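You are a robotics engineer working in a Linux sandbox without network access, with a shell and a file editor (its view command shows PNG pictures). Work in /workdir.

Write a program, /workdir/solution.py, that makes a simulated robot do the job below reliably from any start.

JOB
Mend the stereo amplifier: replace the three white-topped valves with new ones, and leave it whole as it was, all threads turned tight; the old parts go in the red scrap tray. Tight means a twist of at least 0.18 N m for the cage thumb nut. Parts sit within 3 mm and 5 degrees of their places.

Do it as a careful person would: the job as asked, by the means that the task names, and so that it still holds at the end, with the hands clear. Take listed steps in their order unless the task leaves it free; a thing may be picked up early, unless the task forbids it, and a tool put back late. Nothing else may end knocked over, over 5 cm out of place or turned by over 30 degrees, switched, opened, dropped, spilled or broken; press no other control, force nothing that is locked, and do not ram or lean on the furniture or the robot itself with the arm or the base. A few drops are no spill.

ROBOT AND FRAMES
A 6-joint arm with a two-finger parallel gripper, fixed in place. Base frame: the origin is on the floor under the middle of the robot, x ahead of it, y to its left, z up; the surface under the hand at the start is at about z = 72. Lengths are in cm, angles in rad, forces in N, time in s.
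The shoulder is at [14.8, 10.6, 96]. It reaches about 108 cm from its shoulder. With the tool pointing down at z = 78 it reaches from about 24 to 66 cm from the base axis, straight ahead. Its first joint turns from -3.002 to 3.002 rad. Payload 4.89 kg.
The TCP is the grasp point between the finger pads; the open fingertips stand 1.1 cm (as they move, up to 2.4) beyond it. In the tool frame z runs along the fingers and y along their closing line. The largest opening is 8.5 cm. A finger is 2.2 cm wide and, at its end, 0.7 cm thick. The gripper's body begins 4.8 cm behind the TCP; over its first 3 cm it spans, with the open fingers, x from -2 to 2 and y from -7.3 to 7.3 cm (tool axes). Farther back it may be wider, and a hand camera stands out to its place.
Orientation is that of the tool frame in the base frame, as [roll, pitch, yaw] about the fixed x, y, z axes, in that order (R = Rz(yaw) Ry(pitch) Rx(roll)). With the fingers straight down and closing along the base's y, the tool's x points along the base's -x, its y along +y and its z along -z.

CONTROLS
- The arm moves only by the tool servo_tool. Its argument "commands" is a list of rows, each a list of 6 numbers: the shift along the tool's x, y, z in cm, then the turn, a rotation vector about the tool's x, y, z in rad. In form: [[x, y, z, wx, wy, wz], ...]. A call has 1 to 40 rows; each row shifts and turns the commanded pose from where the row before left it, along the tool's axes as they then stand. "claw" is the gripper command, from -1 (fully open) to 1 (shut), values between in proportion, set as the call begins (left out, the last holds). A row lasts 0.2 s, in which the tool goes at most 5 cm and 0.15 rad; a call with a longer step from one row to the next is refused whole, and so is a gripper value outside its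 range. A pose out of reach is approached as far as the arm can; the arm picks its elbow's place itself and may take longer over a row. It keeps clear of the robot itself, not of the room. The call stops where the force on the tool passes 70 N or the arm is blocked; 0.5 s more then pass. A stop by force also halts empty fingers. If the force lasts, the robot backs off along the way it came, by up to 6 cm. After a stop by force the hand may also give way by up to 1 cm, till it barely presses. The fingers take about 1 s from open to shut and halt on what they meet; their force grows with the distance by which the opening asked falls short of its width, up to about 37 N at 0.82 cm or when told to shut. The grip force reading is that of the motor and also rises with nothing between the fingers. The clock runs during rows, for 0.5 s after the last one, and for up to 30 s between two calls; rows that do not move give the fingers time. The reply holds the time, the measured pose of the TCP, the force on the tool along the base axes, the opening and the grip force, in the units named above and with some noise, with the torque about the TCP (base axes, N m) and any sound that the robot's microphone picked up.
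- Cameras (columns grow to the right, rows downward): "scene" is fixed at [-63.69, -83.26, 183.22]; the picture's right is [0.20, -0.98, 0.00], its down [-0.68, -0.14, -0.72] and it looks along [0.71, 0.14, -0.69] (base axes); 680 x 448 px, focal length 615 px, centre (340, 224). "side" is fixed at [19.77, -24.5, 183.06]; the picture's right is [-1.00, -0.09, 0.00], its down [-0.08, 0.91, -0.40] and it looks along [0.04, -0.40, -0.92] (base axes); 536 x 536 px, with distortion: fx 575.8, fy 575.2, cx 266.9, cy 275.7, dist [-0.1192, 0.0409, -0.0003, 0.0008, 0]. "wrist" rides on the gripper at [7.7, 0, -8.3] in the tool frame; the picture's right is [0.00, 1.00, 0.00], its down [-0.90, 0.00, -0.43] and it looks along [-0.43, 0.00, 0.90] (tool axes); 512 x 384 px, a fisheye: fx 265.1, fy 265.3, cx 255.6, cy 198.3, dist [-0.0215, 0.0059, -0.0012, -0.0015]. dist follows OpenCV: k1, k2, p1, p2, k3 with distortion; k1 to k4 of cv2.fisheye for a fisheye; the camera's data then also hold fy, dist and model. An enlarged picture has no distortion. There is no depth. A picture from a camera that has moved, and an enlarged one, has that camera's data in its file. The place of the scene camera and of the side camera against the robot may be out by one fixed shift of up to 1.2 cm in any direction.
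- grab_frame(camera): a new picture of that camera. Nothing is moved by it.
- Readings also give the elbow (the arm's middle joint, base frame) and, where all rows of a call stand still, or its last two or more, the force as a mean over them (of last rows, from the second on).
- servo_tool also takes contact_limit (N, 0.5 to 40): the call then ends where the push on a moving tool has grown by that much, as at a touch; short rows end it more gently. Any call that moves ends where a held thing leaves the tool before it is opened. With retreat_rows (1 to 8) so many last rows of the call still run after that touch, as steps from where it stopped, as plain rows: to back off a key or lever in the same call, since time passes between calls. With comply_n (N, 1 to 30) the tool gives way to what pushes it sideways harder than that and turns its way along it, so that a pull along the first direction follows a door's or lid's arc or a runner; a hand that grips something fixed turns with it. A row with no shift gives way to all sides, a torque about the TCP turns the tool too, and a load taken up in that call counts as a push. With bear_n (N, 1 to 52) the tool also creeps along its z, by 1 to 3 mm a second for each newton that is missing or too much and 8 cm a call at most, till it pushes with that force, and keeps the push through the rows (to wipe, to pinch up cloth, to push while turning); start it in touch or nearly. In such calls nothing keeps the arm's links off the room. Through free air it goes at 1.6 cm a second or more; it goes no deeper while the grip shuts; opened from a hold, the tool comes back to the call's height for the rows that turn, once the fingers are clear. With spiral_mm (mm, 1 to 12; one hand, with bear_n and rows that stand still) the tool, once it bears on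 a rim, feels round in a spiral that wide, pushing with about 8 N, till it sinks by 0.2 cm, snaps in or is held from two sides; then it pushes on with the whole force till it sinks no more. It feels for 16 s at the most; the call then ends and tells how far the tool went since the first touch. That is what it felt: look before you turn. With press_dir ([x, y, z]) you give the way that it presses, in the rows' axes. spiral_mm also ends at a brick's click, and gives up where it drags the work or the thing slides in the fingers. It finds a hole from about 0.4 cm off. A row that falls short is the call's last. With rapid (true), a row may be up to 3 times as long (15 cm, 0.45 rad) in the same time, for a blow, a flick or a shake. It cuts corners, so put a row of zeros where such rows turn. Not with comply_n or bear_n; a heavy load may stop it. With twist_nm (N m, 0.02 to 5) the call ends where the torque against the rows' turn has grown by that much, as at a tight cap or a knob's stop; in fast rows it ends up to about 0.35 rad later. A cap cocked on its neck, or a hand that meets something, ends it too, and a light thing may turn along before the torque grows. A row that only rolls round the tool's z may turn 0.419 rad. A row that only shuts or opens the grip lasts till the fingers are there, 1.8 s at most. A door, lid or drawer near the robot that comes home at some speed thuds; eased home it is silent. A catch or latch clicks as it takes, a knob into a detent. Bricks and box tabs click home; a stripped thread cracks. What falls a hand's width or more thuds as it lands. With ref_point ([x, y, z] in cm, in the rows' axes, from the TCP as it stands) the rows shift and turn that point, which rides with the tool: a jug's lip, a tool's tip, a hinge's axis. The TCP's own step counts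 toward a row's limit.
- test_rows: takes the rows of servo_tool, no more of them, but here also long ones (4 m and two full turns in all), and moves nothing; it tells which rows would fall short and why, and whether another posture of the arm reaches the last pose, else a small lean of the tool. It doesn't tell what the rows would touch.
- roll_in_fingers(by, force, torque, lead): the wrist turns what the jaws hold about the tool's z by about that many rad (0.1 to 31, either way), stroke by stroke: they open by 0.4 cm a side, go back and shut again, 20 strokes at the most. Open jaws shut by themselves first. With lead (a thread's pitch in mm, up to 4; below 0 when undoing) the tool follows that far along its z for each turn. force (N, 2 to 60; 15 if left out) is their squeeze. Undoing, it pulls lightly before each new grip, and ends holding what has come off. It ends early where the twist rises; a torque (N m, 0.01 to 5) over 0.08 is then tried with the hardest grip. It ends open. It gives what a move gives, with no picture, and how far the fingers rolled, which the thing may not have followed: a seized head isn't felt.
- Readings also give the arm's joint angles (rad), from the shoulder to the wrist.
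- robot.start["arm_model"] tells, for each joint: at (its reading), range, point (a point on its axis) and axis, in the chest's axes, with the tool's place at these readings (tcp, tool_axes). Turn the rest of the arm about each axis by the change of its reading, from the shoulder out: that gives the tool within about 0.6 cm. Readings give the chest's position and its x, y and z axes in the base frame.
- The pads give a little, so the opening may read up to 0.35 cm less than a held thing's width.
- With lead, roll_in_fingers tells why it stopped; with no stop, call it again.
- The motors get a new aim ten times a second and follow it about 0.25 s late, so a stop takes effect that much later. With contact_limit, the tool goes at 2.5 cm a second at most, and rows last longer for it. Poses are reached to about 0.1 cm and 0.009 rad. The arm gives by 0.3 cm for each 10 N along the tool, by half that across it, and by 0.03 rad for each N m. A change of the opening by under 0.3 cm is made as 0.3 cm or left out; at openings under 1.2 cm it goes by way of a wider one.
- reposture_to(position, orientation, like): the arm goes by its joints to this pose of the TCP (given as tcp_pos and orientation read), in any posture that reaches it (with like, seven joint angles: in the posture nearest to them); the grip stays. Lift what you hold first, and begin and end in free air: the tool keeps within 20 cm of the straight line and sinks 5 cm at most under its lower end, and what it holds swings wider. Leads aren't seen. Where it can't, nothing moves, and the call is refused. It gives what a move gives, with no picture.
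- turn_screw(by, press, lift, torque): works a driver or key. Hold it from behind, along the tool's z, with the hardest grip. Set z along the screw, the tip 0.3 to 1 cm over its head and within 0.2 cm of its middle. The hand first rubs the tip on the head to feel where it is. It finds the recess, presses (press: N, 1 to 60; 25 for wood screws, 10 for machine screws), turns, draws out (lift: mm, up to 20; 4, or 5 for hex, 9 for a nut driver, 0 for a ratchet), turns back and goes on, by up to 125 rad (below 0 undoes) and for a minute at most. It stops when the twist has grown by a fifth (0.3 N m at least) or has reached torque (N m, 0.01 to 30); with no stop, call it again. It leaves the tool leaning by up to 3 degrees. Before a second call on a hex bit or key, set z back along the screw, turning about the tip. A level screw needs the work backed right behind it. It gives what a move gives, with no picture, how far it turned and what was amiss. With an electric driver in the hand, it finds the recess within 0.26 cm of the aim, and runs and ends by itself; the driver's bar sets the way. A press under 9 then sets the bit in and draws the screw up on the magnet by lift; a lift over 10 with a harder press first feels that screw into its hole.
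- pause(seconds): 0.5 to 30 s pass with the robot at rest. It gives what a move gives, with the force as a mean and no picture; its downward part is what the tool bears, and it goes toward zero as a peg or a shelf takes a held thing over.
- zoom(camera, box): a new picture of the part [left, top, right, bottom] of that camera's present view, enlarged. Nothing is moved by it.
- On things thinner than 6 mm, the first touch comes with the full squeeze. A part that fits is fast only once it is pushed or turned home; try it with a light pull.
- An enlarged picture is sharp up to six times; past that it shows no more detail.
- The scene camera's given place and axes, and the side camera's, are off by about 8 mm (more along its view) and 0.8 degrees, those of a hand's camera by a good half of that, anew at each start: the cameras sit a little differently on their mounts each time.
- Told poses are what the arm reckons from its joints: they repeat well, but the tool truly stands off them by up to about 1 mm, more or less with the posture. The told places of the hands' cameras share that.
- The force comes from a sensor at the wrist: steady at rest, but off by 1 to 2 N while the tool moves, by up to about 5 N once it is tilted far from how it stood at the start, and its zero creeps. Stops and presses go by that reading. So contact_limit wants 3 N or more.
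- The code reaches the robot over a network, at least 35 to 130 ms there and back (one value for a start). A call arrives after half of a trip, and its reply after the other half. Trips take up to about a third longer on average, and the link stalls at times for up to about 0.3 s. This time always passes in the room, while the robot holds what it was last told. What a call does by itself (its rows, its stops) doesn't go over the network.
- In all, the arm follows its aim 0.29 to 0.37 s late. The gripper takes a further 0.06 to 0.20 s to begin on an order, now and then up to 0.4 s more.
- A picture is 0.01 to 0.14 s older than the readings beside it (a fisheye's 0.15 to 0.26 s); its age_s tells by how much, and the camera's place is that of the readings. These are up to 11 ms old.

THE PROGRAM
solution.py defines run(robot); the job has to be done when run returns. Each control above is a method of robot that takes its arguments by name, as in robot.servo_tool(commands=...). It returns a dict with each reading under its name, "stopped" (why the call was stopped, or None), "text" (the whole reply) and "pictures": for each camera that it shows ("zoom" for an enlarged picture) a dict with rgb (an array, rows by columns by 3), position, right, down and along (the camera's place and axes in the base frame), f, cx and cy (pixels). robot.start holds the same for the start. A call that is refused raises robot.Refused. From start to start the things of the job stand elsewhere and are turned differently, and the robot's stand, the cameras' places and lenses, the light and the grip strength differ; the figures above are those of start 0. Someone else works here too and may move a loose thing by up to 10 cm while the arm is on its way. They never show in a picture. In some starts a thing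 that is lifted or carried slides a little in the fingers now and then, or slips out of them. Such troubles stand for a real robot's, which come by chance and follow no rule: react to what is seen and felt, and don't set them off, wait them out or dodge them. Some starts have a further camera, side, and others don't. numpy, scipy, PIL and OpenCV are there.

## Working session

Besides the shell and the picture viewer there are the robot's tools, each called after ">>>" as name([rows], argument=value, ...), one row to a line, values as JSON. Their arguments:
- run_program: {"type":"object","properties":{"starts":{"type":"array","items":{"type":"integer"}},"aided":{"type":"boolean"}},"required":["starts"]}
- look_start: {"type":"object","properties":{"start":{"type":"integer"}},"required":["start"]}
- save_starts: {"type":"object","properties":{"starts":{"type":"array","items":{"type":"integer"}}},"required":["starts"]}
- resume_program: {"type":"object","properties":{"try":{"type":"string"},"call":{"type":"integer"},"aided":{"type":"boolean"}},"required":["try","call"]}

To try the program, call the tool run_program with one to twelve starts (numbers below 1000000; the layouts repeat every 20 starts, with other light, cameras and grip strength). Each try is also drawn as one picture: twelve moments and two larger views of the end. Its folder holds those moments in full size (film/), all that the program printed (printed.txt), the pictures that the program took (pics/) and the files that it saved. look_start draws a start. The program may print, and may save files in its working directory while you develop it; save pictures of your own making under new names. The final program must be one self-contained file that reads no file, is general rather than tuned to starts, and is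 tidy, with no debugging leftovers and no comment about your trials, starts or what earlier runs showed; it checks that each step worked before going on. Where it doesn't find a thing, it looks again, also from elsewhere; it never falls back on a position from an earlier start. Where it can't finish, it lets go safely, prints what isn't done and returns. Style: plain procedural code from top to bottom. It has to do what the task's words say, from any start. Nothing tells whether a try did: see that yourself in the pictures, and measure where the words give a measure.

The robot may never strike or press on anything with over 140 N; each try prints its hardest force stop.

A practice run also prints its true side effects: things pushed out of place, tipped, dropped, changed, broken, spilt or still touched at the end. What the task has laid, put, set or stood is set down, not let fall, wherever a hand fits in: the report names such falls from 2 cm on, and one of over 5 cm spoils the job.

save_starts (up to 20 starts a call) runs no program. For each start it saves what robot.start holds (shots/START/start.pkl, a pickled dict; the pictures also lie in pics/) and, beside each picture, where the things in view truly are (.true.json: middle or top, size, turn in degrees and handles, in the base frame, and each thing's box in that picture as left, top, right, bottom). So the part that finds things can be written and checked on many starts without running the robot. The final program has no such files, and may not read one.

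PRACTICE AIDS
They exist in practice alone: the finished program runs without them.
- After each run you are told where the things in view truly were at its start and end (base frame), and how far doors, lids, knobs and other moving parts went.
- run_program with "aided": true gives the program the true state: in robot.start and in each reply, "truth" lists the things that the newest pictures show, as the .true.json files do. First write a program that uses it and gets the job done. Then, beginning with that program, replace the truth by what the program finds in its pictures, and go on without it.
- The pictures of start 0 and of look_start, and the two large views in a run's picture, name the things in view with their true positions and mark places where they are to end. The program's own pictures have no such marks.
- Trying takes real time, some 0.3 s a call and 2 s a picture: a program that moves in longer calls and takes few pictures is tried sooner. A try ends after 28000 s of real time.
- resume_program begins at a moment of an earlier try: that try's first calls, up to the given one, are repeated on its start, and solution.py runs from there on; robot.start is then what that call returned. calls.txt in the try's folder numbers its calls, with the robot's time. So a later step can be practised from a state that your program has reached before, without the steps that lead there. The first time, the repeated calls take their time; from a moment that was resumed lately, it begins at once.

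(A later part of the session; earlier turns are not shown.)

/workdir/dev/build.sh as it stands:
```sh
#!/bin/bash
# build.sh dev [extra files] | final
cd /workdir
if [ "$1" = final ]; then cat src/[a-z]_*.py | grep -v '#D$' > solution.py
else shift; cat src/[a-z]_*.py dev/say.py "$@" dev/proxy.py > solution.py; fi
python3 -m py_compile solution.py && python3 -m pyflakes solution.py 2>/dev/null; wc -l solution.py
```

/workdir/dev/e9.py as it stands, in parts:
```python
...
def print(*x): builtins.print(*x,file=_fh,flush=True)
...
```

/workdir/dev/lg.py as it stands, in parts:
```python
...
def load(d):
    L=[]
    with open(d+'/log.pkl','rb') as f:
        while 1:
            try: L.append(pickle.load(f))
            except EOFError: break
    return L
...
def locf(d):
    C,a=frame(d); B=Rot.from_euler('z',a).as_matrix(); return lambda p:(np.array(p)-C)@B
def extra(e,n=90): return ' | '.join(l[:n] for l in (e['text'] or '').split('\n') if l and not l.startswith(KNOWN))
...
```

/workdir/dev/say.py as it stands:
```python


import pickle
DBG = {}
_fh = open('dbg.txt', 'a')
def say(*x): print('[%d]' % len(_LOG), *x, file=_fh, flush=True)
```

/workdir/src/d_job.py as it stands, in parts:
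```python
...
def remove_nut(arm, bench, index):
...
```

>>> run_program(starts=[0,6,4,13], aided=true)

```text
start 0: the program ran to its end; ended at 1215 s after 652 calls; force stops 0; side effects: none; picture: runs/013_start0/film.png
truly, at the start (base frame, cm): valve cage middle [22.6, -60.8, 86.4], turned -135.0 degrees; mirror-topped valve middle [55.2, -44.5, 79.6], turned -135.0 degrees; mirror-topped valve middle [51.3, -48.4, 79.6], turned -135.0 degrees; mirror-topped valve middle [21.0, -62.4, 84.4], turned -135.0 degrees; mirror-topped valve middle [47.4, -52.3, 79.6], turned -135.0 degrees; cage thumb nut middle [30.3, -53.2, 90.6], turned -135.0 degrees; cage thumb nut middle [15.0, -68.4, 90.6], turned -135.0 degrees; white-topped valve middle [27.5, -55.9, 84.4], turned -135.0 degrees; white-topped valve middle [24.3, -59.2, 84.4], turned -135.0 degrees; white-topped valve middle [17.8, -65.7, 84.4], turned -135.0 degrees; scrap top [9.6, -90.2, 75.2], turned -135.0 degrees; blue lead plug middle [68.4, -33.4, 72.7], turned 137.0 degrees; teal band t-shirt middle [69.3, -8.4, 75.1], its own corners (two of the hem, then the upper outer ends) [[64.6, -13.2, 72.2], [68.4, -8.8, 72.1], [78.6, -12.9, 72.1], [60.2, -6.9, 72.1]], the middle of its top edge [77.1, -1.9, 72.2], 21% lying open; blue lead plug middle [73.3, -38.4, 72.7], turned -46.0 degrees; blue jack lead middle [81.7, -25.2, 72.4]
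truly, at the end (base frame, cm): valve cage middle [22.6, -60.7, 86.4], turned -136.0 degrees; mirror-topped valve middle [27.5, -55.9, 84.3], turned -133.0 degrees; mirror-topped valve middle [24.3, -59.2, 84.3], turned -133.0 degrees; mirror-topped valve middle [21.0, -62.4, 84.4], turned -135.0 degrees; mirror-topped valve middle [17.7, -65.7, 84.3], turned -133.0 degrees; cage thumb nut middle [30.3, -53.2, 90.6], turned -30.0 degrees; cage thumb nut middle [15.0, -68.4, 90.6], turned -33.0 degrees; white-topped valve middle [6.4, -94.1, 76.8], turned 46.0 degrees; white-topped valve middle [9.7, -90.4, 76.8], turned 45.0 degrees; white-topped valve middle [13.2, -86.7, 76.8], turned 45.0 degrees; scrap top [9.6, -90.2, 75.2], turned -135.0 degrees; stereo amplifier middle [25.1, -63.3, 83.1], turned -135.0 degrees; beige repair board middle [24.8, -62.9, 74.0], turned -135.0 degrees
truly, parts that move: badge press plunger slides from 0 (shut) to 31 (open) mm: -0 at the start, -0 to -0 on the way, -0 at the end; badge die slide slides from 0 (shut) to 100 (open) mm: 0 at the start, 0 to 0 on the way, 0 at the end
mishap fit_nut (0,) a nut does not take to its thread
mishap fit_nut (0,) a nut does not take to its thread
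The three valves are replaced and the amplifier is closed.

start 6: the program ran to its end; ended at 954 s after 513 calls; force stops 0; side effects: none; picture: runs/013_start6/film.png
truly, at the start (base frame, cm): valve cage middle [22.6, -46.7, 86.4], turned -135.0 degrees; mirror-topped valve middle [55.2, -30.4, 79.6], turned -135.0 degrees; mirror-topped valve middle [51.3, -34.3, 79.6], turned -135.0 degrees; mirror-topped valve middle [21.0, -48.3, 84.4], turned -135.0 degrees; mirror-topped valve middle [47.4, -38.2, 79.6], turned -135.0 degrees; cage thumb nut middle [30.3, -39.0, 90.6], turned -135.0 degrees; cage thumb nut middle [15.0, -54.3, 90.6], turned -135.0 degrees; white-topped valve middle [27.5, -41.8, 84.4], turned -135.0 degrees; white-topped valve middle [24.3, -45.0, 84.4], turned -135.0 degrees; white-topped valve middle [17.8, -51.5, 84.4], turned -135.0 degrees; scrap top [9.6, -76.0, 75.2], turned -135.0 degrees; stereo amplifier middle [25.1, -49.1, 83.1], turned -135.0 degrees; red scrap tray middle [9.6, -76.0, 76.5], turned -135.0 degrees; beige repair board middle [24.8, -48.8, 74.0], turned -135.0 degrees
truly, at the end (base frame, cm): valve cage middle [22.6, -46.6, 86.4], turned -135.0 degrees; mirror-topped valve middle [27.5, -41.8, 84.3], turned -133.0 degrees; mirror-topped valve middle [24.3, -45.0, 84.3], turned -133.0 degrees; mirror-topped valve middle [21.0, -48.3, 84.4], turned -135.0 degrees; mirror-topped valve middle [17.8, -51.5, 84.4], turned -133.0 degrees; cage thumb nut middle [30.3, -39.0, 90.6], turned -40.0 degrees; cage thumb nut middle [15.0, -54.3, 90.6], turned -24.0 degrees; white-topped valve middle [5.8, -80.5, 76.8], turned 46.0 degrees; white-topped valve middle [9.6, -76.2, 76.8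], turned 46.0 degrees; white-topped valve middle [13.0, -72.4, 76.8], turned -134.0 degrees; scrap top [9.6, -76.0, 75.2], turned -135.0 degrees; stereo amplifier middle [25.1, -49.1, 83.1], turned -135.0 degrees; beige repair board middle [24.8, -48.8, 74.0], turned -135.0 degrees
truly, parts that move: badge press plunger slides from 0 (shut) to 31 (open) mm: -0 at the start, -0 to -0 on the way, -0 at the end; badge die slide slides from 0 (shut) to 100 (open) mm: 0 at the start, 0 to 0 on the way, 0 at the end
The three valves are replaced and the amplifier is closed.

start 4: the program ran to its end; ended at 931 s after 458 calls; force stops 0; side effects: none; picture: runs/013_start4/film.png
truly, at the start (base frame, cm): valve cage middle [33.2, -57.3, 86.4], turned -135.0 degrees; mirror-topped valve middle [65.8, -41.0, 79.6], turned -135.0 degrees; mirror-topped valve middle [61.9, -44.9, 79.6], turned -135.0 degrees; mirror-topped valve middle [31.6, -58.9, 84.4], turned -135.0 degrees; mirror-topped valve middle [58.0, -48.8, 79.6], turned -135.0 degrees; cage thumb nut middle [40.9, -49.6, 90.6], turned -135.0 degrees; cage thumb nut middle [25.6, -64.9, 90.6], turned -135.0 degrees; white-topped valve middle [38.1, -52.4, 84.4], turned -135.0 degrees; white-topped valve middle [34.9, -55.6, 84.4], turned -135.0 degrees; white-topped valve middle [28.4, -62.1, 84.4], turned -135.0 degrees; scrap top [20.2, -86.6, 75.2], turned -135.0 degrees
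truly, at the end (base frame, cm): valve cage middle [33.3, -57.4, 86.4], turned -135.0 degrees; mirror-topped valve middle [38.1, -52.4, 84.4], turned -128.0 degrees; mirror-topped valve middle [34.9, -55.6, 84.3], turned -134.0 degrees; mirror-topped valve middle [31.6, -58.9, 84.4], turned -135.0 degrees; mirror-topped valve middle [28.4, -62.2, 84.4], turned -134.0 degrees; cage thumb nut middle [40.9, -49.6, 90.6], turned -20.0 degrees; cage thumb nut middle [25.6, -64.9, 90.6], turned -29.0 degrees; white-topped valve middle [17.1, -90.4, 76.8], turned 45.0 degrees; white-topped valve middle [20.4, -86.7, 76.8], turned -133.0 degrees; white-topped valve middle [24.1, -82.4, 76.8], turned -132.0 degrees; scrap top [20.2, -86.6, 75.2], turned -135.0 degrees; stereo amplifier middle [35.7, -59.7, 83.1], turned -135.0 degrees; beige repair board middle [35.4, -59.4, 74.0], turned -135.0 degrees
truly, parts that move: badge press plunger slides from 0 (shut) to 31 (open) mm: -0 at the start, -0 to -0 on the way, -0 at the end; badge die slide slides from 0 (shut) to 100 (open) mm: 0 at the start, 0 to 0 on the way, 0 at the end
The three valves are replaced and the amplifier is closed.

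start 13: the program ran to its end; ended at 830 s after 443 calls; force stops 0; side effects: none; picture: runs/013_start13/film.png
truly, at the start (base frame, cm): valve cage middle [19.1, -57.3, 86.4], turned -135.0 degrees; mirror-topped valve middle [51.6, -41.0, 79.6], turned -135.0 degrees; mirror-topped valve middle [47.7, -44.9, 79.6], turned -135.0 degrees; mirror-topped valve middle [17.5, -58.9, 84.4], turned -135.0 degrees; mirror-topped valve middle [43.9, -48.8, 79.6], turned -135.0 degrees; cage thumb nut middle [26.7, -49.6, 90.6], turned -135.0 degrees; cage thumb nut middle [11.5, -64.9, 90.6], turned -135.0 degrees; white-topped valve middle [24.0, -52.4, 84.4], turned -135.0 degrees; white-topped valve middle [20.7, -55.6, 84.4], turned -135.0 degrees; white-topped valve middle [14.2, -62.2, 84.4], turned -135.0 degrees; scrap top [6.0, -86.6, 75.2], turned -135.0 degrees; stereo amplifier middle [21.6, -59.7, 83.1], turned -135.0 degrees; beige repair board middle [21.2, -59.4, 74.0], turned -135.0 degrees
truly, at the end (base frame, cm): valve cage middle [19.0, -57.3, 86.4], turned -135.0 degrees; mirror-topped valve middle [24.0, -52.4, 84.3], turned -128.0 degrees; mirror-topped valve middle [20.7, -55.7, 84.4], turned -133.0 degrees; mirror-topped valve middle [17.5, -58.9, 84.4], turned -135.0 degrees; mirror-topped valve middle [14.2, -62.2, 84.4], turned -133.0 degrees; cage thumb nut middle [33.4, -47.9, 75.5], turned -43.0 degrees; cage thumb nut middle [26.7, -49.6, 90.6], turned -11.0 degrees; white-topped valve middle [2.1, -91.2, 76.8], turned 45.0 degrees; white-topped valve middle [5.9, -87.0, 76.8], turned 45.0 degrees; white-topped valve middle [9.5, -83.3, 76.8], turned -135.0 degrees; scrap top [6.0, -86.6, 75.2],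 turned -135.0 degrees; stereo amplifier middle [21.6, -59.8, 83.1], turned -135.0 degrees; beige repair board middle [21.2, -59.4, 74.0], turned -135.0 degrees
truly, parts that move: badge press plunger slides from 0 (shut) to 31 (open) mm: -0 at the start, -0 to -0 on the way, -0 at the end; badge die slide slides from 0 (shut) to 100 (open) mm: 0 at the start, 0 to 0 on the way, 0 at the end
mishap remove_nut (0,) a part slipped out of the fingers
mishap fit_nut (1,) something is in the way of the hand
mishap fit_nut (1,) something is in the way of the hand
mishap fit_nut (1,) something is in the way of the hand
mishap fit_nut (1,) something is in the way of the hand
Stopped because something is in the way of the hand. Not done: closing the amplifier.
```

```bash
cd /workdir
cat runs/013_start13/dbg.txt | cut -c1-200
```

```text
[1] STEP survey_bench () 0.0
[6] amp 0.62 [ 19.85 -56.93  74.8   -2.35] [ 19.15 -57.33  74.8   -2.35]
[9] far nuts [0.68 0.85]
[27] cal 0 0.68
[27] cal 1 0.86
[27] cal 0 0.74
[27] cal 0 0.67
[27] cal 0 0.88
[27] cal 1 0.83
[27] cal 1 0.63
[27] cal 1 0.77
[27] cal 0 0.68
[27] cal 1 0.86
[27] cal 0 0.73
[27] cal 0 0.67
[27] cal 0 0.88
[27] cal 1 0.83
[27] cal 1 0.64
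[27] cal 1 0.77
[30] mount [ 0.005 -0.     0.005  0.144  0.125 -0.202] miss [0.002 0.001 0.006 0.003 0.005 0.01  0.007 0.012] span 21.604 board 74.75
[40] the scrap tray 0.69 [30.18 11.68  0.  ]
[40] the holder with the new valves 0.68 [-28.89  11.49   0.  ]
[41] place [-29.  -5.   0.]
[42] place [ -5.5 -10.    0. ]
[43] place [  5.5 -10.    0. ]
[43] bench {'amp': [19.079, -57.27, 74.75, -2.357], 'tray': [5.983, -86.869, 74.75, -2.354], 'holder': [47.635, -44.976, 74.75, -2.384], 'cage': [36.061, -33.236, 74.75, -2.357], 'nuts': [[15.902, -46
[43] STEP remove_nut (0,) 50.6
[80] MISHAP a part slipped out of the fingers stopped in row 3: the held thing left the tool; the commanded pose is now the measured one
[82] STEP remove_nut (0,) 148.6
[86] rings (1.4, 0) 0.3 [ 0.04 -0.32  0.  ] [np.float64(1.43), np.float64(0.299)]
[86] STEP remove_nut (1,) 153.4
[130] STEP remove_cage () 259.0
[138] rings (0.51, 0) 0.59 [ 0.02 -0.06  0.  ] [np.float64(0.486)]
[138] cage in hand [-0.01 -0.    3.38] [10.75 -0.04  3.4 ]
[145] STEP find_worn_valves () 296.5
[147] white -6.9 0.24
[149] white -2.3 0.13
[151] white 2.3 -1.0
[153] white 6.9 0.2
[153] STEP scrap_valve (-6.9,) 303.9
[163] lean 57.00000000000001 True
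[168] tray 0.35 [-0.54  0.37  0.  ] -0.017
[170] lay touch 0.2
[176] STEP scrap_valve (-2.3,) 349.2
[185] lean 57.00000000000001 True
[190] tray 0.3 [-0.18  0.35  0.  ] -0.03
[192] lay touch 0.19
[198] STEP scrap_valve (6.9,) 391.7
[208] lean 57.00000000000001 True
[213] tray 0.28 [0.04 0.27 0.  ] -0.024
[215] lay touch 0.27
[221] STEP fit_valve (6.9,) 435.0
[224] rings (1.74, 0) 0.92 [ 0.02 -0.    0.  ] [np.float64(1.739), np.float64(0.977)]
[227] rings (1.5, -1.6) 0.81 [ 0.19 -0.02  0.  ] [np.float64(1.488), np.float64(1.189)]
[241] valve touch True 0.71 [ 0.04 -0.    7.45]
[242] push 0.03 [1.4, 1.0, 4.1] False
[243] push 0.07 [1.2, 1.6, 6.7] False
[244] push 0.14 [1.0, 2.3, 10.4] False
[245] push 0.24 [1.2, 3.2, 12.1] False
[246] push 0.28 [1.5, 4.0, 15.2] False
[247] push 0.65 [1.1, 3.4, 12.5] True
[250] STEP fit_valve (-2.3,) 487.6
[252] rings (1.74, 0) 0.93 [0.02 0.   0.  ] [np.float64(1.739), np.float64(0.976)]
[255] rings (1.5, -1.6) 0.82 [0.1  0.05 0.  ] [np.float64(1.49), np.float64(1.19)]
[269] valve touch True 0.68 [0.04 0.   7.45]
[270] push 0.01 [0.2, 1.2, 4.7] False
[271] push 0.07 [0.9, 0.8, 7.1] False
[272] push 0.12 [1.0, 2.3, 11.3] False
[273] push 0.22 [0.5, 1.8, 12.5] False
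[274] push 0.26 [-0.1, 3.0, 16.3] False
[275] push 0.64 [0.0, 3.1, 13.1] True
[278] STEP fit_valve (-6.9,) 537.6
[280] rings (1.74, 0) 0.92 [ 0.02 -0.02  0.  ] [np.float64(1.741), np.float64(0.977)]
[283] rings (1.5, -1.6) 0.81 [-0.03  0.22  0.  ] [np.float64(1.489), np.float64(1.191)]
[296] valve touch True 0.8 [-0.01 -0.    7.5 ]
[297] push -0.01 [0.2, 0.8, 4.5] False
[298] push 0.09 [0.3, 1.8, 9.0] False
[299] push 0.12 [0.2, 2.6, 12.1] False
[300] push 0.24 [0.1, 3.2, 14.5] False
[301] push 0.28 [0.3, 3.4, 17.3] False
[302] push 0.64 [0.1, 4.3, 14.0] True
[305] STEP fit_cage () 586.3
[310] cage 0.65 [-28.92  -5.08   0.  ] 0.007
[312] rings (0.51, 0) 0.93 [ 0.21 -0.04  0.  ] [np.float64(0.511)]
[314] rings (0.51, 0) 0.85 [0.   0.07 0.  ] [np.float64(0.525)]
[320] rings (0.51, 0) 0.65 [-0.04  0.01  0.  ] [np.float64(0.536)]
[323] rings (0.51, 0) 0.77 [-0.03 -0.04  0.  ] [np.float64(0.541)]
[323] cage in hand [-0.    0.    3.31] [1.075e+01 1.000e-02 3.310e+00]
[328] cage touch True 0.69
[330] STEP fit_nut (0,) 646.8
[333] rings (1.4, 0) 0 [-1.17  1.47  0.  ] [np.float64(0.541)]
[335] rings (1.4, 0) 0.36 [0.55 0.78 0.  ] [np.float64(1.393), np.float64(0.349)]
[336] rings (1.4, 0) 0.37 [0.37 0.77 0.  ] [np.float64(1.373), np.float64(0.346)]
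[337] rings (1.4, 0) 0.84 [ 0.09 -0.01  0.  ] [np.float64(1.405), np.float64(0.318)]
[337] room 2.2 2.2
[342] rings (1.4, 0) 0.84 [-0.02  0.    0.  ] [np.float64(1.406), np.float64(0.328)]
[346] rings (1.4, 0) 0.8 [-0.05 -0.01  0.  ] [np.float64(1.407), np.float64(0.33)]
[346] nut in hand [ 0.03 -0.04  1.08]
[351] nut touch True 0.0
[359] stroke False 26.29 0.02
[363] stroke False 20.59 0.03
[367] stroke False 14.88 0.01
[371] stroke False 9.17 0.03
[376] stroke False 3.47 0.02
[381] stroke True -0.12 -0.08
[392] tighten 0.05 [0.0, 0.01, 0.07, 0.17, 0.16, 0.16, 0.27, 0.32]
[394] STEP fit_nut (1,) 771.5
[397] rings (1.4, 0) 0 [-0.87  1.77  0.  ] [np.float64(1.407), np.float64(0.33)]
[399] rings (1.4, 0) 0.33 [-0.07 -0.05  0.  ] [np.float64(1.409), np.float64(0.339)]
[400] rings (1.4, 0) 0.25 [0.61 0.65 0.  ] [np.float64(1.405), np.float64(0.323)]
[401] rings (1.4, 0) 0.26 [-0.65 -0.57  0.  ] [np.float64(1.398), np.float64(0.325)]
[402] rings (1.4, 0) 0.22 [-1.04 -0.89  0.  ] [np.float64(1.414), np.float64(0.364)]
[407] rings (1.4, 0) 0.34 [ 0.16 -0.06  0.  ] [np.float64(1.361), np.float64(0.393)]
[408] rings (1.4, 0) 0.35 [ 0.15 -0.05  0.  ] [np.float64(1.415), np.float64(0.392)]
[409] rings (1.4, 0) 0.36 [ 0.1  -0.07  0.  ] [np.float64(1.344), np.float64(0.386)]
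[410] rings (1.4, 0) 0.27 [-0.13 -0.85  0.  ] [np.float64(1.388), np.float64(0.329)]
[414] rings (1.4, 0) 0.79 [0.11 0.08 0.  ] [np.float64(1.398), np.float64(0.405)]
[414] room 0.1 0.0
[418] MISHAP something is in the way of the hand stopped in row 8: the force on the tool changed by as much as was asked; the commanded pose now lies on the row's line, as far along as the tool got
[420] STEP fit_nut (1,) 795.0
[422] rings (1.4, 0) 0.68 [-0.02 -0.1   0.  ] [np.float64(1.482), np.float64(0.322)]
[422] room 0.1 0.0
[426] MISHAP something is in the way of the hand stopped in row 8: the force on the tool changed by as much as was asked; the commanded pose now lies on the row's line, as far along as the tool got
[428] STEP fit_nut (1,) 806.5
[430] rings (1.4, 0) 0.66 [ 0. -0.  0.] [np.float64(1.486), np.float64(0.322)]
[430] room 0.1 0.0
[434] MISHAP something is in the way of the hand stopped in row 8: the force on the tool changed by as much as was asked; the commanded pose now lies on the row's line, as far along as the tool got
[436] STEP fit_nut (1,) 817.9
[438] rings (1.4, 0) 0.67 [-0.09  0.09  0.  ] [np.float64(1.388), np.float64(0.417)]
[438] room 0.1 0.0
[442] MISHAP something is in the way of the hand stopped in row 8: the force on the tool changed by as much as was asked; the commanded pose now lies on the row's line, as far along as the tool got
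```

```bash
cd /workdir && grep -n -A75 "STEP fit_nut (0,)" runs/013_start0/dbg.txt | head -120 | cut -d' ' -f1-14 | cut -c1-170
```

```text
89:[331] STEP fit_nut (0,) 640.8
90-[334] rings (1.4, 0) 0.84 [-0.04 -0.08  0.  ] [np.float64(1.4), np.float64(0.321)]
91-[334] room 2.2 2.2
92-[339] rings (1.4, 0) 0.82 [ 0.04 -0.02  0.  ] [np.float64(1.403), np.float64(0.331)]
93-[342] rings (1.4, 0) 0.78 [-0.05  0.02  0.  ] [np.float64(1.4), np.float64(0.331)]
94-[342] nut in hand [ 0.05 -0.03  1.08]
95-[347] nut touch True 0.78
96-[352] nut touch True 0.87
97-[357] nut touch True 0.86
98-[362] nut touch True 0.87
99-[367] nut touch True 0.87
100-[372] nut touch True 0.82
101-[377] nut touch True 0.88
102-[382] nut touch True 0.85
103-[387] nut touch True 0.87
104-[388] MISHAP a nut does not take to its thread None
105:[396] STEP fit_nut (0,) 757.0
106-[398] rings (1.4, 0) 0.85 [-0.03 -0.08  0.  ] [np.float64(1.402), np.float64(0.321)]
107-[398] room 2.2 2.2
108-[403] rings (1.4, 0) 0.82 [ 0.01 -0.06  0.  ] [np.float64(1.402), np.float64(0.33)]
109-[406] rings (1.4, 0) 0.8 [ 0.02 -0.06  0.  ] [np.float64(1.4), np.float64(0.331)]
110-[406] nut in hand [-0.05 -0.02  1.08]
111-[412] nut touch True 0.87
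112-[417] nut touch True 0.88
113-[422] nut touch True 0.52
114-[430] nut touch True 0.88
115-[435] nut touch True 0.87
116-[440] nut touch True 0.86
117-[445] nut touch True 0.85
118-[450] nut touch True 0.89
119-[455] nut touch True 0.88
120-[456] MISHAP a nut does not take to its thread None
121:[464] STEP fit_nut (0,) 883.4
122-[466] rings (1.4, 0) 0.85 [-0.07 -0.05  0.  ] [np.float64(1.402), np.float64(0.321)]
123-[466] room 2.2 2.2
124-[471] rings (1.4, 0) 0.83 [ 0.03 -0.    0.  ]
125-[474] rings (1.4, 0) 0.79 [ 0.02 -0.03  0.  ] [np.float64(1.398), np.float64(0.33)]
126-[474] nut in hand [-0.03 -0.01  1.02]
127-[480] nut touch True -0.08
128-[488] stroke False 26.29 0.02
129-[493] stroke False 20.58 0.02
130-[497] stroke False 14.88 0.03
131-[501] stroke False 9.18 0.02
132-[505] stroke False 3.46 0.05
133-[509] stroke True 2.55 -0.04
134-[536] tighten 0.0 [0.0, 0.02, 0.01, 0.02, 0.0, 0.01, 0.01, 0.0, 0.01, 0.0, 0.02,
135-[537] stroke True 1.03 -0.35
136-[545] tighten -0.04 [0.07, 0.12, 0.2, 0.2, 0.41]
137-[547] STEP fit_nut (1,) 1032.6
138-[550] rings (1.4, 0) 0.79 [ 0.01 -0.06  0.  ] [np.float64(1.406), np.float64(0.32)]
139-[550] room 2.2 2.2
140-[555] rings (1.4, 0) 0.75 [0.02 0.   0.  ] [np.float64(1.405), np.float64(0.327)]
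141-[558] rings (1.4, 0) 0.79 [-0.01 -0.05  0.  ] [np.float64(1.398), np.float64(0.327)]
142-[558] nut in hand [-0.02 -0.04  0.98]
143-[563] nut touch True -0.12
144-[572] stroke False 26.29 0.01
145-[576] stroke False 20.58 0.0
146-[580] stroke False 14.88 0.02
147-[584] stroke False 9.16 0.03
148-[589] stroke False 3.47 0.11
149-[594] stroke True 1.91 -0.04
150-[622] tighten 0.01 [-0.01, 0.0, -0.01, 0.01, -0.02, 0.01, -0.02, 0.0, 0.0, -0.02, -0.01,
151-[623] stroke True 1.03 -0.06
152-[650] tighten -0.01 [0.04, 0.06, 0.14, 0.1, 0.1, 0.16, 0.15, 0.23, 0.21, 0.27, 0.28,
```

```bash
cd /workdir && python3 dev/lg.py runs/013_start13 75 87 nut | cut -c1-230; python3 - <<'E'
import sys; sys.path.insert(0,'/workdir/dev')
from lg import *
d='/workdir/runs/013_start13'; L=load(d); loc=locf(d)
last={}
for i,e in enumerate(L):
    for t in e.get('truth',[]):
        if 'nut' in t['name']:
            p=tuple(loc(t['centre']).round(1))
            if p not in last: last[p]=1; print(i,p,t.get('tilt'))
E
ls runs/013_start13 runs/013_start13/pics | head -40 | tr '\n' ' '
```

```text
75 t135.4 [-10.81  -0.01  92.82] F[-0.1, 0.7, 0.6] Tz-0.01 w2.81 q2.85 1 {'claw': 1} unscrew:664<remove_nut:684<persist:1027 
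       cage thumb nut [-10.81  -0.05  91.1 ] 23.0 0
       cage thumb nut [10.76  0.02 90.6 ] -135.0 0
76 t139.1 [-10.82   0.01  92.95] F[-0.3, 0.3, -0.8] Tz0.0 w2.81 q-2.85 15  unscrew:665<remove_nut:684<persist:1027 
       cage thumb nut [-10.81  -0.05  91.3 ] -10.0 0
       cage thumb nut [10.76  0.02 90.6 ] -135.0 0
77 t141.8 [-10.84   0.01  93.64] F[0.0, 0.2, -0.8] Tz-0.01 w2.81 q-2.85 10 {'contact_limit': 6} unscrew:666<remove_nut:684<persist:1027 
       cage thumb nut [-10.81  -0.05  91.9 ] -10.0 0
       cage thumb nut [10.76  0.02 90.6 ] -135.0 0
78 t144.2 [-10.84  -0.02  96.22] F[0.2, -0.1, -1.4] Tz-0.01 w2.81 q-2.85 9 {'contact_limit': 8} rise:373<remove_nut:685<persist:1027 
       cage thumb nut [-10.81  -0.05  94.5 ] -10.0 0
       cage thumb nut [10.76  0.02 90.6 ] -135.0 0
79 t145.5 [-10.84  -0.03  97.28] F[0.2, -0.6, -0.4] Tz-0.01 w0.0 q-2.85 3  set_down:632<remove_nut:689<persist:1027 stopped in row 3: the held thing left the tool; the commanded pose is now the measured one
       cage thumb nut [-14.91   3.63  82.  ] 102.0 47
       cage thumb nut [10.76  0.02 90.6 ] -135.0 0
80 t146.8 [-10.84  -0.03  97.28] F[0.4, -0.6, -0.5] Tz-0.02 w1.48 q-2.85 1 {'claw': 0.6470588235294117} set_jaws:407<let_go:646<persist:1032 heard: thud
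       cage thumb nut [-16.75   3.49  75.5 ] -43.0 180
       cage thumb nut [10.76  0.02 90.6 ] -135.0 0
81 t148.6 [-10.85  -0.01 106.94] F[0.6, -0.5, -1.0] Tz-0.02 w1.48 q-2.85 5  rise:373<let_go:647<persist:1032 
       cage thumb nut [-16.75   3.49  75.5 ] -43.0 180
       cage thumb nut [10.76  0.02 90.6 ] -135.0 0
82 t150.4 [-10.79   0.01 106.92] F[-1.2, -0.1, -0.4] Tz-0.01 w1.48 q-0.64 6  travel:381<remove_nut:676<persist:1027 
       cage thumb nut [-16.75   3.49  75.5 ] -43.0 180
       cage thumb nut [10.76  0.02 90.6 ] -135.0 0
83 t152.1 [-10.81   0.02  97.25] F[0.2, -0.4, 0.5] Tz-0.01 w1.48 q-0.64 5  travel:383<remove_nut:676<persist:1027 
       cage thumb nut [-16.75   3.49  75.5 ] -43.0 180
       cage thumb nut [10.76  0.02 90.6 ] -135.0 0
84 t153.4 [-10.79   0.02  96.19] F[0.0, 0.3, 0.8] Tz-0.01 w1.48 q-0.64 3  travel:384<remove_nut:676<persist:1027 
       cage thumb nut [-16.75   3.49  75.5 ] -43.0 180
       cage thumb nut [10.76  0.02 90.6 ] -135.0 0
85 zoom ['remove_nut:677', 'persist:1027']
       cage thumb nut [-16.75   3.49  75.5 ] -43.0 180
       cage thumb nut [10.76  0.02 90.6 ] -135.0 0
86 t154.8 [-10.82   0.01  97.23] F[0.1, 0.3, -1.3] Tz-0.02 w1.48 q-0.64 3  travel:378<remove_nut:676<persist:1027 
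       cage thumb nut [-16.75   3.49  75.5 ] -43.0 180
       cage thumb nut [10.76  0.02 90.6 ] -135.0 0
0 (np.float64(-10.8), np.float64(-0.0), np.float64(90.6)) 0
0 (np.float64(10.8), np.float64(0.0), np.float64(90.6)) 0
50 (np.float64(-10.8), np.float64(-0.0), np.float64(90.7)) 0
54 (np.float64(-10.8), np.float64(-0.0), np.float64(90.8)) 0
58 (np.float64(-10.8), np.float64(-0.0), np.float64(90.9)) 0
62 (np.float64(-10.8), np.float64(-0.0), np.float64(91.0)) 0
70 (np.float64(-10.8), np.float64(-0.0), np.float64(91.1)) 0
76 (np.float64(-10.8), np.float64(-0.0), np.float64(91.3)) 0
77 (np.float64(-10.8), np.float64(-0.0), np.float64(91.9)) 0
78 (np.float64(-10.8), np.float64(-0.0), np.float64(94.5)) 0
79 (np.float64(-14.9), np.float64(3.6), np.float64(82.0)) 47
80 (np.float64(-16.7), np.float64(3.5), np.float64(75.5)) 180
93 (np.float64(10.8), np.float64(0.0), np.float64(90.7)) 0
97 (np.float64(10.8), np.float64(0.0), np.float64(90.8)) 0
101 (np.float64(10.8), np.float64(0.0), np.float64(90.9)) 0
105 (np.float64(10.8), np.float64(0.0), np.float64(91.0)) 0
113 (np.float64(10.8), np.float64(0.0), np.float64(91.1)) 0
119 (np.float64(10.8), np.float64(0.0), np.float64(91.2)) 0
120 (np.float64(10.8), np.float64(-0.0), np.float64(92.0)) 0
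121 (np.float64(10.8), np.float64(-0.0), np.float64(94.6)) 0
122 (np.float64(10.8), np.float64(-0.0), np.float64(95.6)) 0
123 (np.float64(10.8), np.float64(-0.0), np.float64(95.5)) 0
124 (np.float64(5.5), np.float64(-9.9), np.float64(95.5)) 0
125 (np.float64(5.5), np.float64(-9.9), np.float64(79.6)) 0
126 (np.float64(5.5), np.float64(-9.9), np.float64(76.7)) 0
127 (np.float64(5.5), np.float64(-9.9), np.float64(75.5)) 0
344 (np.float64(5.5), np.float64(-10.0), np.float64(75.5)) 0
346 (np.float64(5.5), np.float64(-10.0), np.float64(95.5)) 0
347 (np.float64(-10.8), np.float64(-0.0), np.float64(95.5)) 0
348 (np.float64(-10.8), np.float64(-0.0), np.float64(93.2)) 0
349 (np.float64(-10.7), np.float64(0.0), np.float64(93.2)) 0
350 (np.float64(-10.8), np.float64(-0.0), np.float64(91.2)) 0
runs/013_start13: bare.png calls.txt dbg.txt film film.png lay0.pkl lay1.pkl lay2.pkl log.pkl pics printed.txt solution.py  runs/013_start13/pics: 000_scene.json 000_scene.png 000_side.json 000_side.png 000_wrist.json 000_wrist.png 006_wrist.json 006_wrist.png 008_zoom.json 008_zoom.png 009_zoom.json 009_zoom.png 012_zoom.json 012_zoom.png 015_zoom.json 015_zoom.png 019_zoom.json 019_zoom.png 021_zoom.json 021_zoom.png 025_zoom.json 025_zoom.png 030_zoom.json 030_zoom.png 040_wrist.json 
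```

View /workdir/runs/013_start13/film.png

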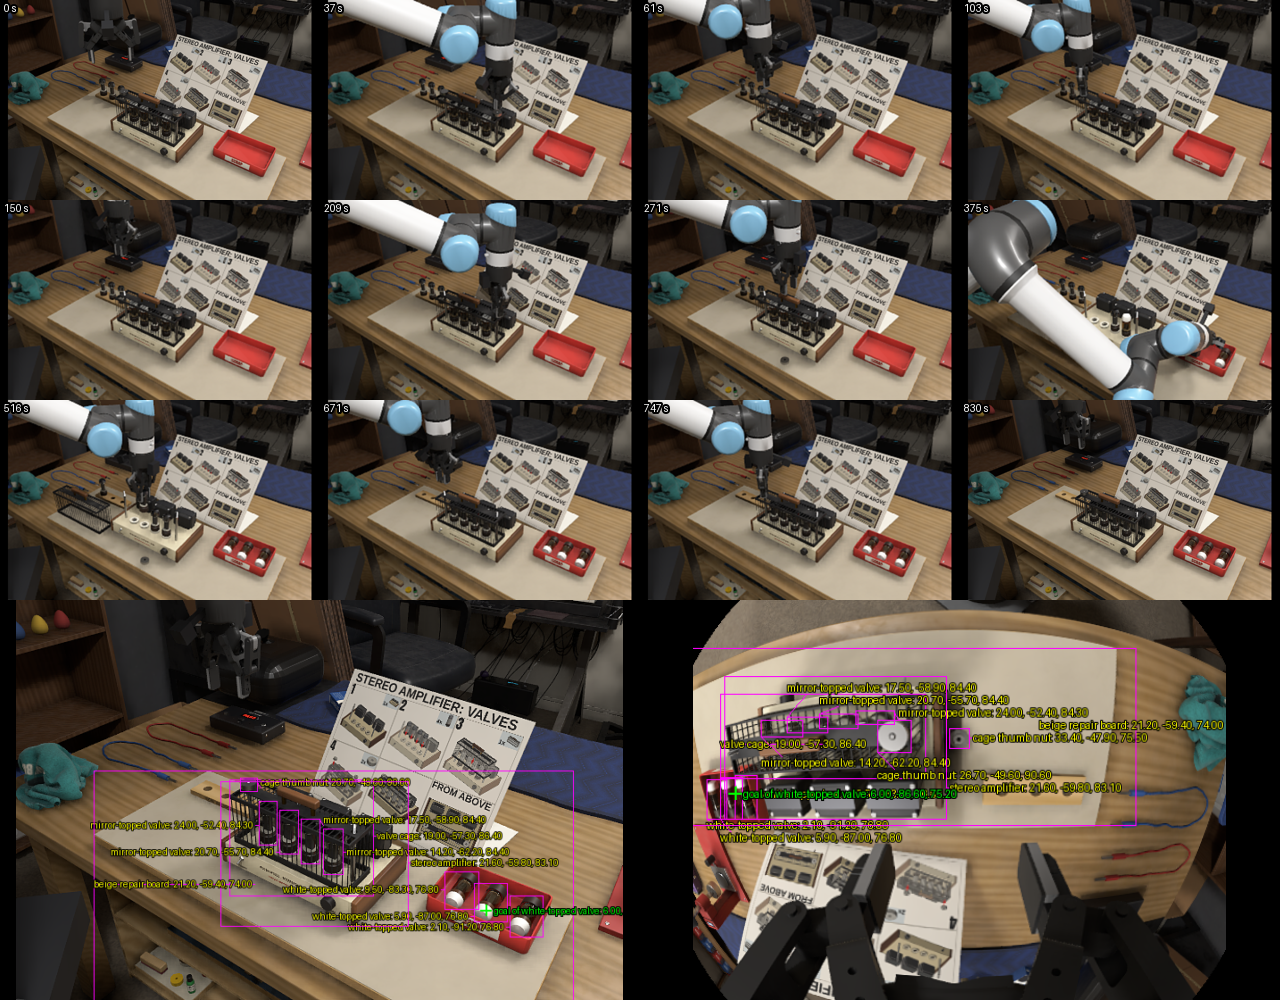

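```bash
cd /workdir && python3 - <<'E'
import sys; sys.path.insert(0,'/workdir/dev')
from lg import *
d='/workdir/runs/013_start0'; L=load(d); loc=locf(d)
for i in (342,346,347,352,357,412,422,423,424,425,479,480,481,482,483,484,562,563):
    e=L[i]
    if e['tcp_pos'] is None: continue
    R=Rot.from_euler('xyz',e['orientation']).as_matrix()
    n=min([t for t in e['truth'] if 'nut' in t['name']],key=lambda t:np.linalg.norm(np.array(t['centre'])-e['tcp_pos']))
    print(i,loc(e['tcp_pos']),'tz',(R[:2,2]*100).round(1),'F',e['force'],'nut',loc(n['centre']),n.get('tilt'),e['stack'][-4:-2],extra(e,40))
E
grep -h "nut touch\|cage touch\|valve touch\|lay touch\|^.\{1,6\}tray\|lean\|white" runs/013_start{0,4,6}/dbg.txt | cut -d' ' -f2- | sort | awk '{printf "%s; ", $0}' | cut -c1-2600; grep bench runs/013_start0/dbg.txt | cut -c1-100; grep -h "tighten\|stroke True" runs/013_start{4,6}/dbg.txt | cut -c1-200
```

```text
342 [-5.43 -9.98 97.16] tz [0.2 0.2] F [0.2, 0.2, -1.2] nut [ -5.43 -10.    95.5 ] 0 ['rise:373', 'travel:378'] 
346 [-10.8   -0.05  93.69] tz [0.2 0.3] F [-0.2, 0.9, -1.4] nut [-10.81   0.04  92.  ] 0 ['feel_down:403', 'start_thread:760'] stopped in row 15: the force on the tool
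347 [-10.81  -0.04  94.93] tz [0.2 0.3] F [-0.4, -0.7, -2.0] nut [-10.81   0.04  93.2 ] 0 ['rise:373', 'start_thread:767'] 
352 [-10.64   0.05  94.87] tz [0.2 0.4] F [-0.7, -0.6, -1.1] nut [-10.6    0.11  93.2 ] 0 ['rise:373', 'start_thread:767'] 
357 [-10.94  -0.19  94.88] tz [0.2 0.4] F [-0.4, 0.0, -1.6] nut [-10.88  -0.03  93.2 ] 0 ['rise:373', 'start_thread:767'] 
412 [-10.69  -0.02  94.89] tz [-0.1  0.4] F [-0.4, 0.2, -2.0] nut [-10.67   0.04  93.2 ] 0 ['rise:373', 'start_thread:767'] 
422 [-10.84  -0.1   93.43] tz [-0.1  0. ] F [1.2, -4.1, -1.9] nut [-10.88  -0.03  91.7 ] 0 ['go:346', 'start_thread:763'] 
423 [-10.84  -0.11  93.27] tz [ 0.1 -0.5] F [2.5, -3.4, -1.7] nut [-10.88  -0.03  91.6 ] 0 ['roll:358', 'start_thread:764'] 
424 [-10.86  -0.09  93.87] tz [-0.2 -0.3] F [0.2, -0.3, -1.5] nut [-10.88  -0.03  92.2 ] 0 ['threaded:655', 'start_thread:765'] 
425 [-10.86  -0.11  94.86] tz [-0.2 -0.3] F [0.0, 0.0, -1.7] nut [-10.88  -0.03  93.2 ] 0 ['rise:373', 'start_thread:767'] 
479 [-10.77  -0.02  92.83] tz [-0.   0.4] F [0.6, 0.3, -0.4] nut [-10.81   0.04  91.2 ] 0 ['feel_down:403', 'start_thread:760'] stopped in row 23: the force on the tool
480 [-10.76  -0.03  92.83] tz [-0.   0.4] F [3.3, 1.2, 1.8] nut [-10.81   0.04  91.2 ] 0 ['go:346', 'start_thread:763'] 
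481 [-10.81  -0.01  92.7 ] tz [-0.1  0.1] F [3.4, 0.3, 1.8] nut [-10.81   0.04  91.1 ] 0 ['roll:358', 'start_thread:764'] 
482 [-10.81  -0.01  92.7 ] tz [-0.   0.2] F [0.8, -0.3, -1.3] nut [-10.81   0.04  91.1 ] 0 ['threaded:655', 'start_thread:765'] stopped in row 6: the force on the tool 
483 [-10.81  -0.01  92.7 ] tz [-0.1  0.2] F [3.4, 0.3, -1.4] nut [-10.81   0.04  91.1 ] 0 ['threaded:657', 'start_thread:765'] 
484 [-10.72  -0.08  92.71] tz [-0.1  0.2] F [0.3, -0.4, -1.0] nut [-10.81   0.04  91.1 ] 0 ['servo:315', 'set_jaws:407'] 
562 [10.77 -0.06 92.79] tz [ 0.1 -0.1] F [-0.4, 0.3, -1.2] nut [10.76 -0.03 91.2 ] 0 ['feel_down:403', 'start_thread:760'] stopped in row 23: the force on the tool
563 [10.77 -0.06 92.79] tz [ 0.3 -0.1] F [-0.2, 0.4, 1.5] nut [10.76 -0.03 91.2 ] 0 ['go:346', 'start_thread:763'] 
cage touch True 0.04; cage touch True 0.29; cage touch True 0.32; lay touch 0.15; lay touch 0.16; lay touch 0.21; lay touch 0.23; lay touch 0.23; lay touch 0.26; lay touch 0.26; lay touch 0.39; lay touch 0.4; lean 57.00000000000001 False; lean 57.00000000000001 False; lean 57.00000000000001 False; lean 57.00000000000001 True; lean 57.00000000000001 True; lean 57.00000000000001 True; lean 57.00000000000001 True; lean 57.00000000000001 True; lean 57.00000000000001 True; nut touch True -0.02; nut touch True -0.06; nut touch True -0.06; nut touch True -0.08; nut touch True -0.1; nut touch True -0.12; nut touch True 0.52; nut touch True 0.78; nut touch True 0.82; nut touch True 0.85; nut touch True 0.85; nut touch True 0.86; nut touch True 0.86; nut touch True 0.87; nut touch True 0.87; nut touch True 0.87; nut touch True 0.87; nut touch True 0.87; nut touch True 0.87; nut touch True 0.88; nut touch True 0.88; nut touch True 0.88; nut touch True 0.88; nut touch True 0.89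; tray 0.25 [-0.05  0.54  0.  ] -0.031; tray 0.28 [0.01 0.4  0.  ] -0.048; tray 0.29 [0.39 0.34 0.  ] 0.0; tray 0.3 [-0.04  0.62  0.  ] -0.007; tray 0.3 [0.05 0.35 0.  ] -0.048; tray 0.3 [0.07 0.62 0.  ] -0.007; tray 0.32 [-0.02  0.28  0.  ] -0.002; tray 0.32 [0.09 0.42 0.  ] 0.044; tray 0.36 [-0.15  0.55  0.  ] 0.016; valve touch True 0.6 [-0.01 -0.    7.35]; valve touch True 0.62 [ 0.06 -0.    7.39]; valve touch True 0.65 [ 0.03 -0.    7.4 ]; valve touch True 0.66 [-0.   -0.    7.44]; valve touch True 0.69 [-0.06  0.    7.48]; valve touch True 0.72 [-0.01  0.    7.45]; valve touch True 0.72 [-0.07 -0.    7.43]; valve touch True 0.76 [-0.01 -0.    7.51]; valve touch True 0.86 [0.   0.   7.48]; white -2.3 0.2; white -2.3 0.24; white -2.3 0.26; white -6.9 0.24; white -6.9 0.26; white -6.9 0.3; white 2.3 -0.86; white 2.3 -1.0; white 2.3 -1.02; white 6.9 0.21; white 6.9 0.24; white 6.9 0.26; 
[1] STEP survey_bench () 0.0
[43] bench {'amp': [22.577, -60.792, 74.71, -2.357], 'tray': [9.691, -90.202, 74.71, -2.342], 'holde
[382] stroke True -0.17 -0.15
[390] tighten -0.08 [0.19, 0.18, 0.3, 0.34]
[439] stroke True -0.15 -0.08
[456] tighten 0.01 [0.15, 0.29, 0.19, 0.13, 0.19, 0.14, 0.08, 0.09, -0.02, 0.07, 0.16, 0.22, 0.26, 0.34]
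[366] stroke True 5.46 -0.04
[394] tighten 0.0 [0.02, 0.0, -0.03, 0.0, -0.02, 0.0, 0.01, -0.01, 0.0, 0.01, 0.02, 0.03, 0.02, 0.0, 0.01, 0.02, 0.01, 0.0, 0.0, -0.01, 0.0, 0.01, 0.02, -0.01]
[395] stroke True 1.1 -0.12
[423] tighten 0.11 [-0.13, 0.08, 0.0, -0.03, 0.08, 0.11, 0.2, 0.13, 0.06, 0.12, -0.06, -0.09, -0.12, -0.09, 0.02, 0.19, 0.2, 0.21, 0.11, 0.12, 0.06, 0.12, 0.02, -0.08]
[424] stroke True 0.93 -0.26
[451] tighten 0.03 [0.14, 0.16, 0.02, -0.05, 0.04, 0.15, 0.17, 0.18, 0.32, 0.17, 0.27, 0.08, 0.1, 0.05, 0.09, -0.02, 0.09, 0.14, 0.22, 0.3, 0.25, 0.15, 0.15, 0.17]
[500] stroke True -0.0 -0.08
[511] tighten 0.04 [-0.06, 0.0, -0.01, 0.09, 0.2, 0.08, 0.32]
```

```bash
cd /workdir && cat > dev/tt.py <<'E'
import sys; sys.path.insert(0,'/workdir/dev')
from lg import *
for d in sys.argv[1:]:
    L=load(d); loc=locf(d); out=[]
    for i,e in enumerate(L):
        st=[s.split(':')[0] for s in e['stack']]
        if 'fit_nut' in st and e['tcp_pos'] is not None and ('tighten' in st or 'twist_nm' in e['args'] and e['stopped'] or (L[i+1:i+2] and 'tighten' in str(L[i+1]['stack'])) or 'tighten' in str(L[i-1]['stack'])):
            n=min([t for t in e['truth'] if 'nut' in t['name']],key=lambda t:np.linalg.norm(np.array(t['centre'])-e['tcp_pos']))
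            tag='' if 'tighten' in st else '\n  %d %s ff%.0f '%(i,st[1],e['finger_force'])
            out.append(f"{tag}{n['yaw']:.0f}:{e['torque'][2]:.2f}")
    print(d,' '.join(out))
E
python3 dev/tt.py runs/013_start{6,4,0,13}
```

```text
runs/013_start6 
  365 roll ff39 -59:-0.04 
  369 grip ff40 -59:0.00 -62:0.02 -65:0.00 -68:-0.03 -71:0.00 -73:-0.02 -76:0.00 -79:0.01 -82:-0.01 -85:0.00 -87:0.01 -90:0.02 -93:0.03 -96:0.02 -99:0.00 -101:0.01 -104:0.02 -107:0.01 -110:0.00 -113:0.00 -115:-0.01 -118:0.00 -121:0.01 -124:0.02 -127:-0.01 
  394 roll ff39 -11:-0.12 
  398 grip ff39 -11:0.11 -14:-0.02 -17:0.19 -20:0.11 -22:0.08 -25:0.19 -27:0.22 -29:0.31 -29:0.24 -29:0.17 -30:0.23 -30:0.05 -30:0.02 -30:-0.01 -30:0.02 -30:0.13 -30:0.30 -31:0.31 -32:0.32 -32:0.22 -32:0.23 -33:0.17 -33:0.23 -33:0.13 -33:0.03 
  423 roll ff39 -34:-0.26 
  426 grip ff39 -33:0.03 -34:0.17 -34:0.19 -34:0.05 -34:-0.02 -34:0.07 -34:0.18 -34:0.20 -35:0.21 -36:0.35 -36:0.20 -36:0.30 -37:0.11 -37:0.13 -37:0.08 -37:0.12 -37:0.01 -37:0.12 -37:0.17 -38:0.25 -38:0.33 -39:0.28 -39:0.18 -39:0.18 -40:0.20 
  451 set_jaws ff0 -40:-0.01 
  499 roll ff39 -6:-0.08 
  503 grip ff39 -6:0.04 -9:-0.02 -11:0.04 -14:0.03 -17:0.13 -19:0.24 -22:0.12 -24:0.36 
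  511 set_jaws ff0 -24:-0.02
runs/013_start4 
  381 roll ff35 -12:-0.15 
  385 grip ff35 -12:-0.08 -13:0.11 -15:0.10 -17:0.22 -20:0.26 
  390 set_jaws ff0 -20:0.01 
  438 roll ff35 -20:-0.08 
  441 grip ff35 -20:0.01 -23:0.16 -25:0.30 -26:0.20 -26:0.14 -26:0.20 -26:0.15 -27:0.09 -27:0.10 -27:-0.01 -27:0.08 -27:0.17 -27:0.23 -28:0.27 -29:0.35 
  456 set_jaws ff0 -29:0.02
runs/013_start0 
  508 roll ff36 137:-0.04 
  511 grip ff36 137:0.00 134:0.00 131:0.02 128:0.01 125:0.02 122:0.00 120:0.01 116:0.01 114:0.00 111:0.01 108:0.00 105:0.02 102:0.00 99:0.00 97:0.00 94:-0.01 91:0.02 88:0.00 85:0.01 82:0.00 79:0.00 77:0.01 74:-0.01 71:0.02 68:0.00 
  536 roll ff37 -28:-0.35 
  539 grip ff37 -28:-0.04 -28:0.03 -28:0.08 -28:0.16 -28:0.16 -30:0.37 
  545 set_jaws ff0 -30:-0.01 
  593 roll ff37 101:-0.04 
  597 grip ff37 101:0.01 98:0.00 95:0.01 92:0.00 89:0.02 87:-0.01 84:0.02 81:-0.01 78:0.01 75:0.01 72:-0.01 70:0.00 67:-0.02 64:0.00 61:-0.03 58:0.00 55:0.01 52:0.00 50:0.00 47:0.00 44:0.01 41:0.00 38:0.01 35:0.01 32:0.00 
  622 roll ff36 -4:-0.06 
  625 grip ff36 -4:-0.01 -7:0.03 -10:0.05 -13:0.13 -15:0.09 -18:0.09 -21:0.15 -23:0.14 -25:0.22 -27:0.20 -29:0.26 -29:0.27 -30:0.19 -30:0.21 -30:0.09 -31:0.08 -31:0.13 -31:0.01 -31:0.01 -31:0.13 -31:0.19 -32:0.26 -32:0.28 -33:0.26 -33:0.24 
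  650 set_jaws ff0 -33:-0.03
runs/013_start13 
  380 roll ff38 11:-0.08 
  383 grip ff38 11:0.05 8:0.05 5:0.06 2:0.12 -1:0.22 -4:0.21 -6:0.21 -9:0.32 -11:0.37 
  392 set_jaws ff0 -12:0.00
```

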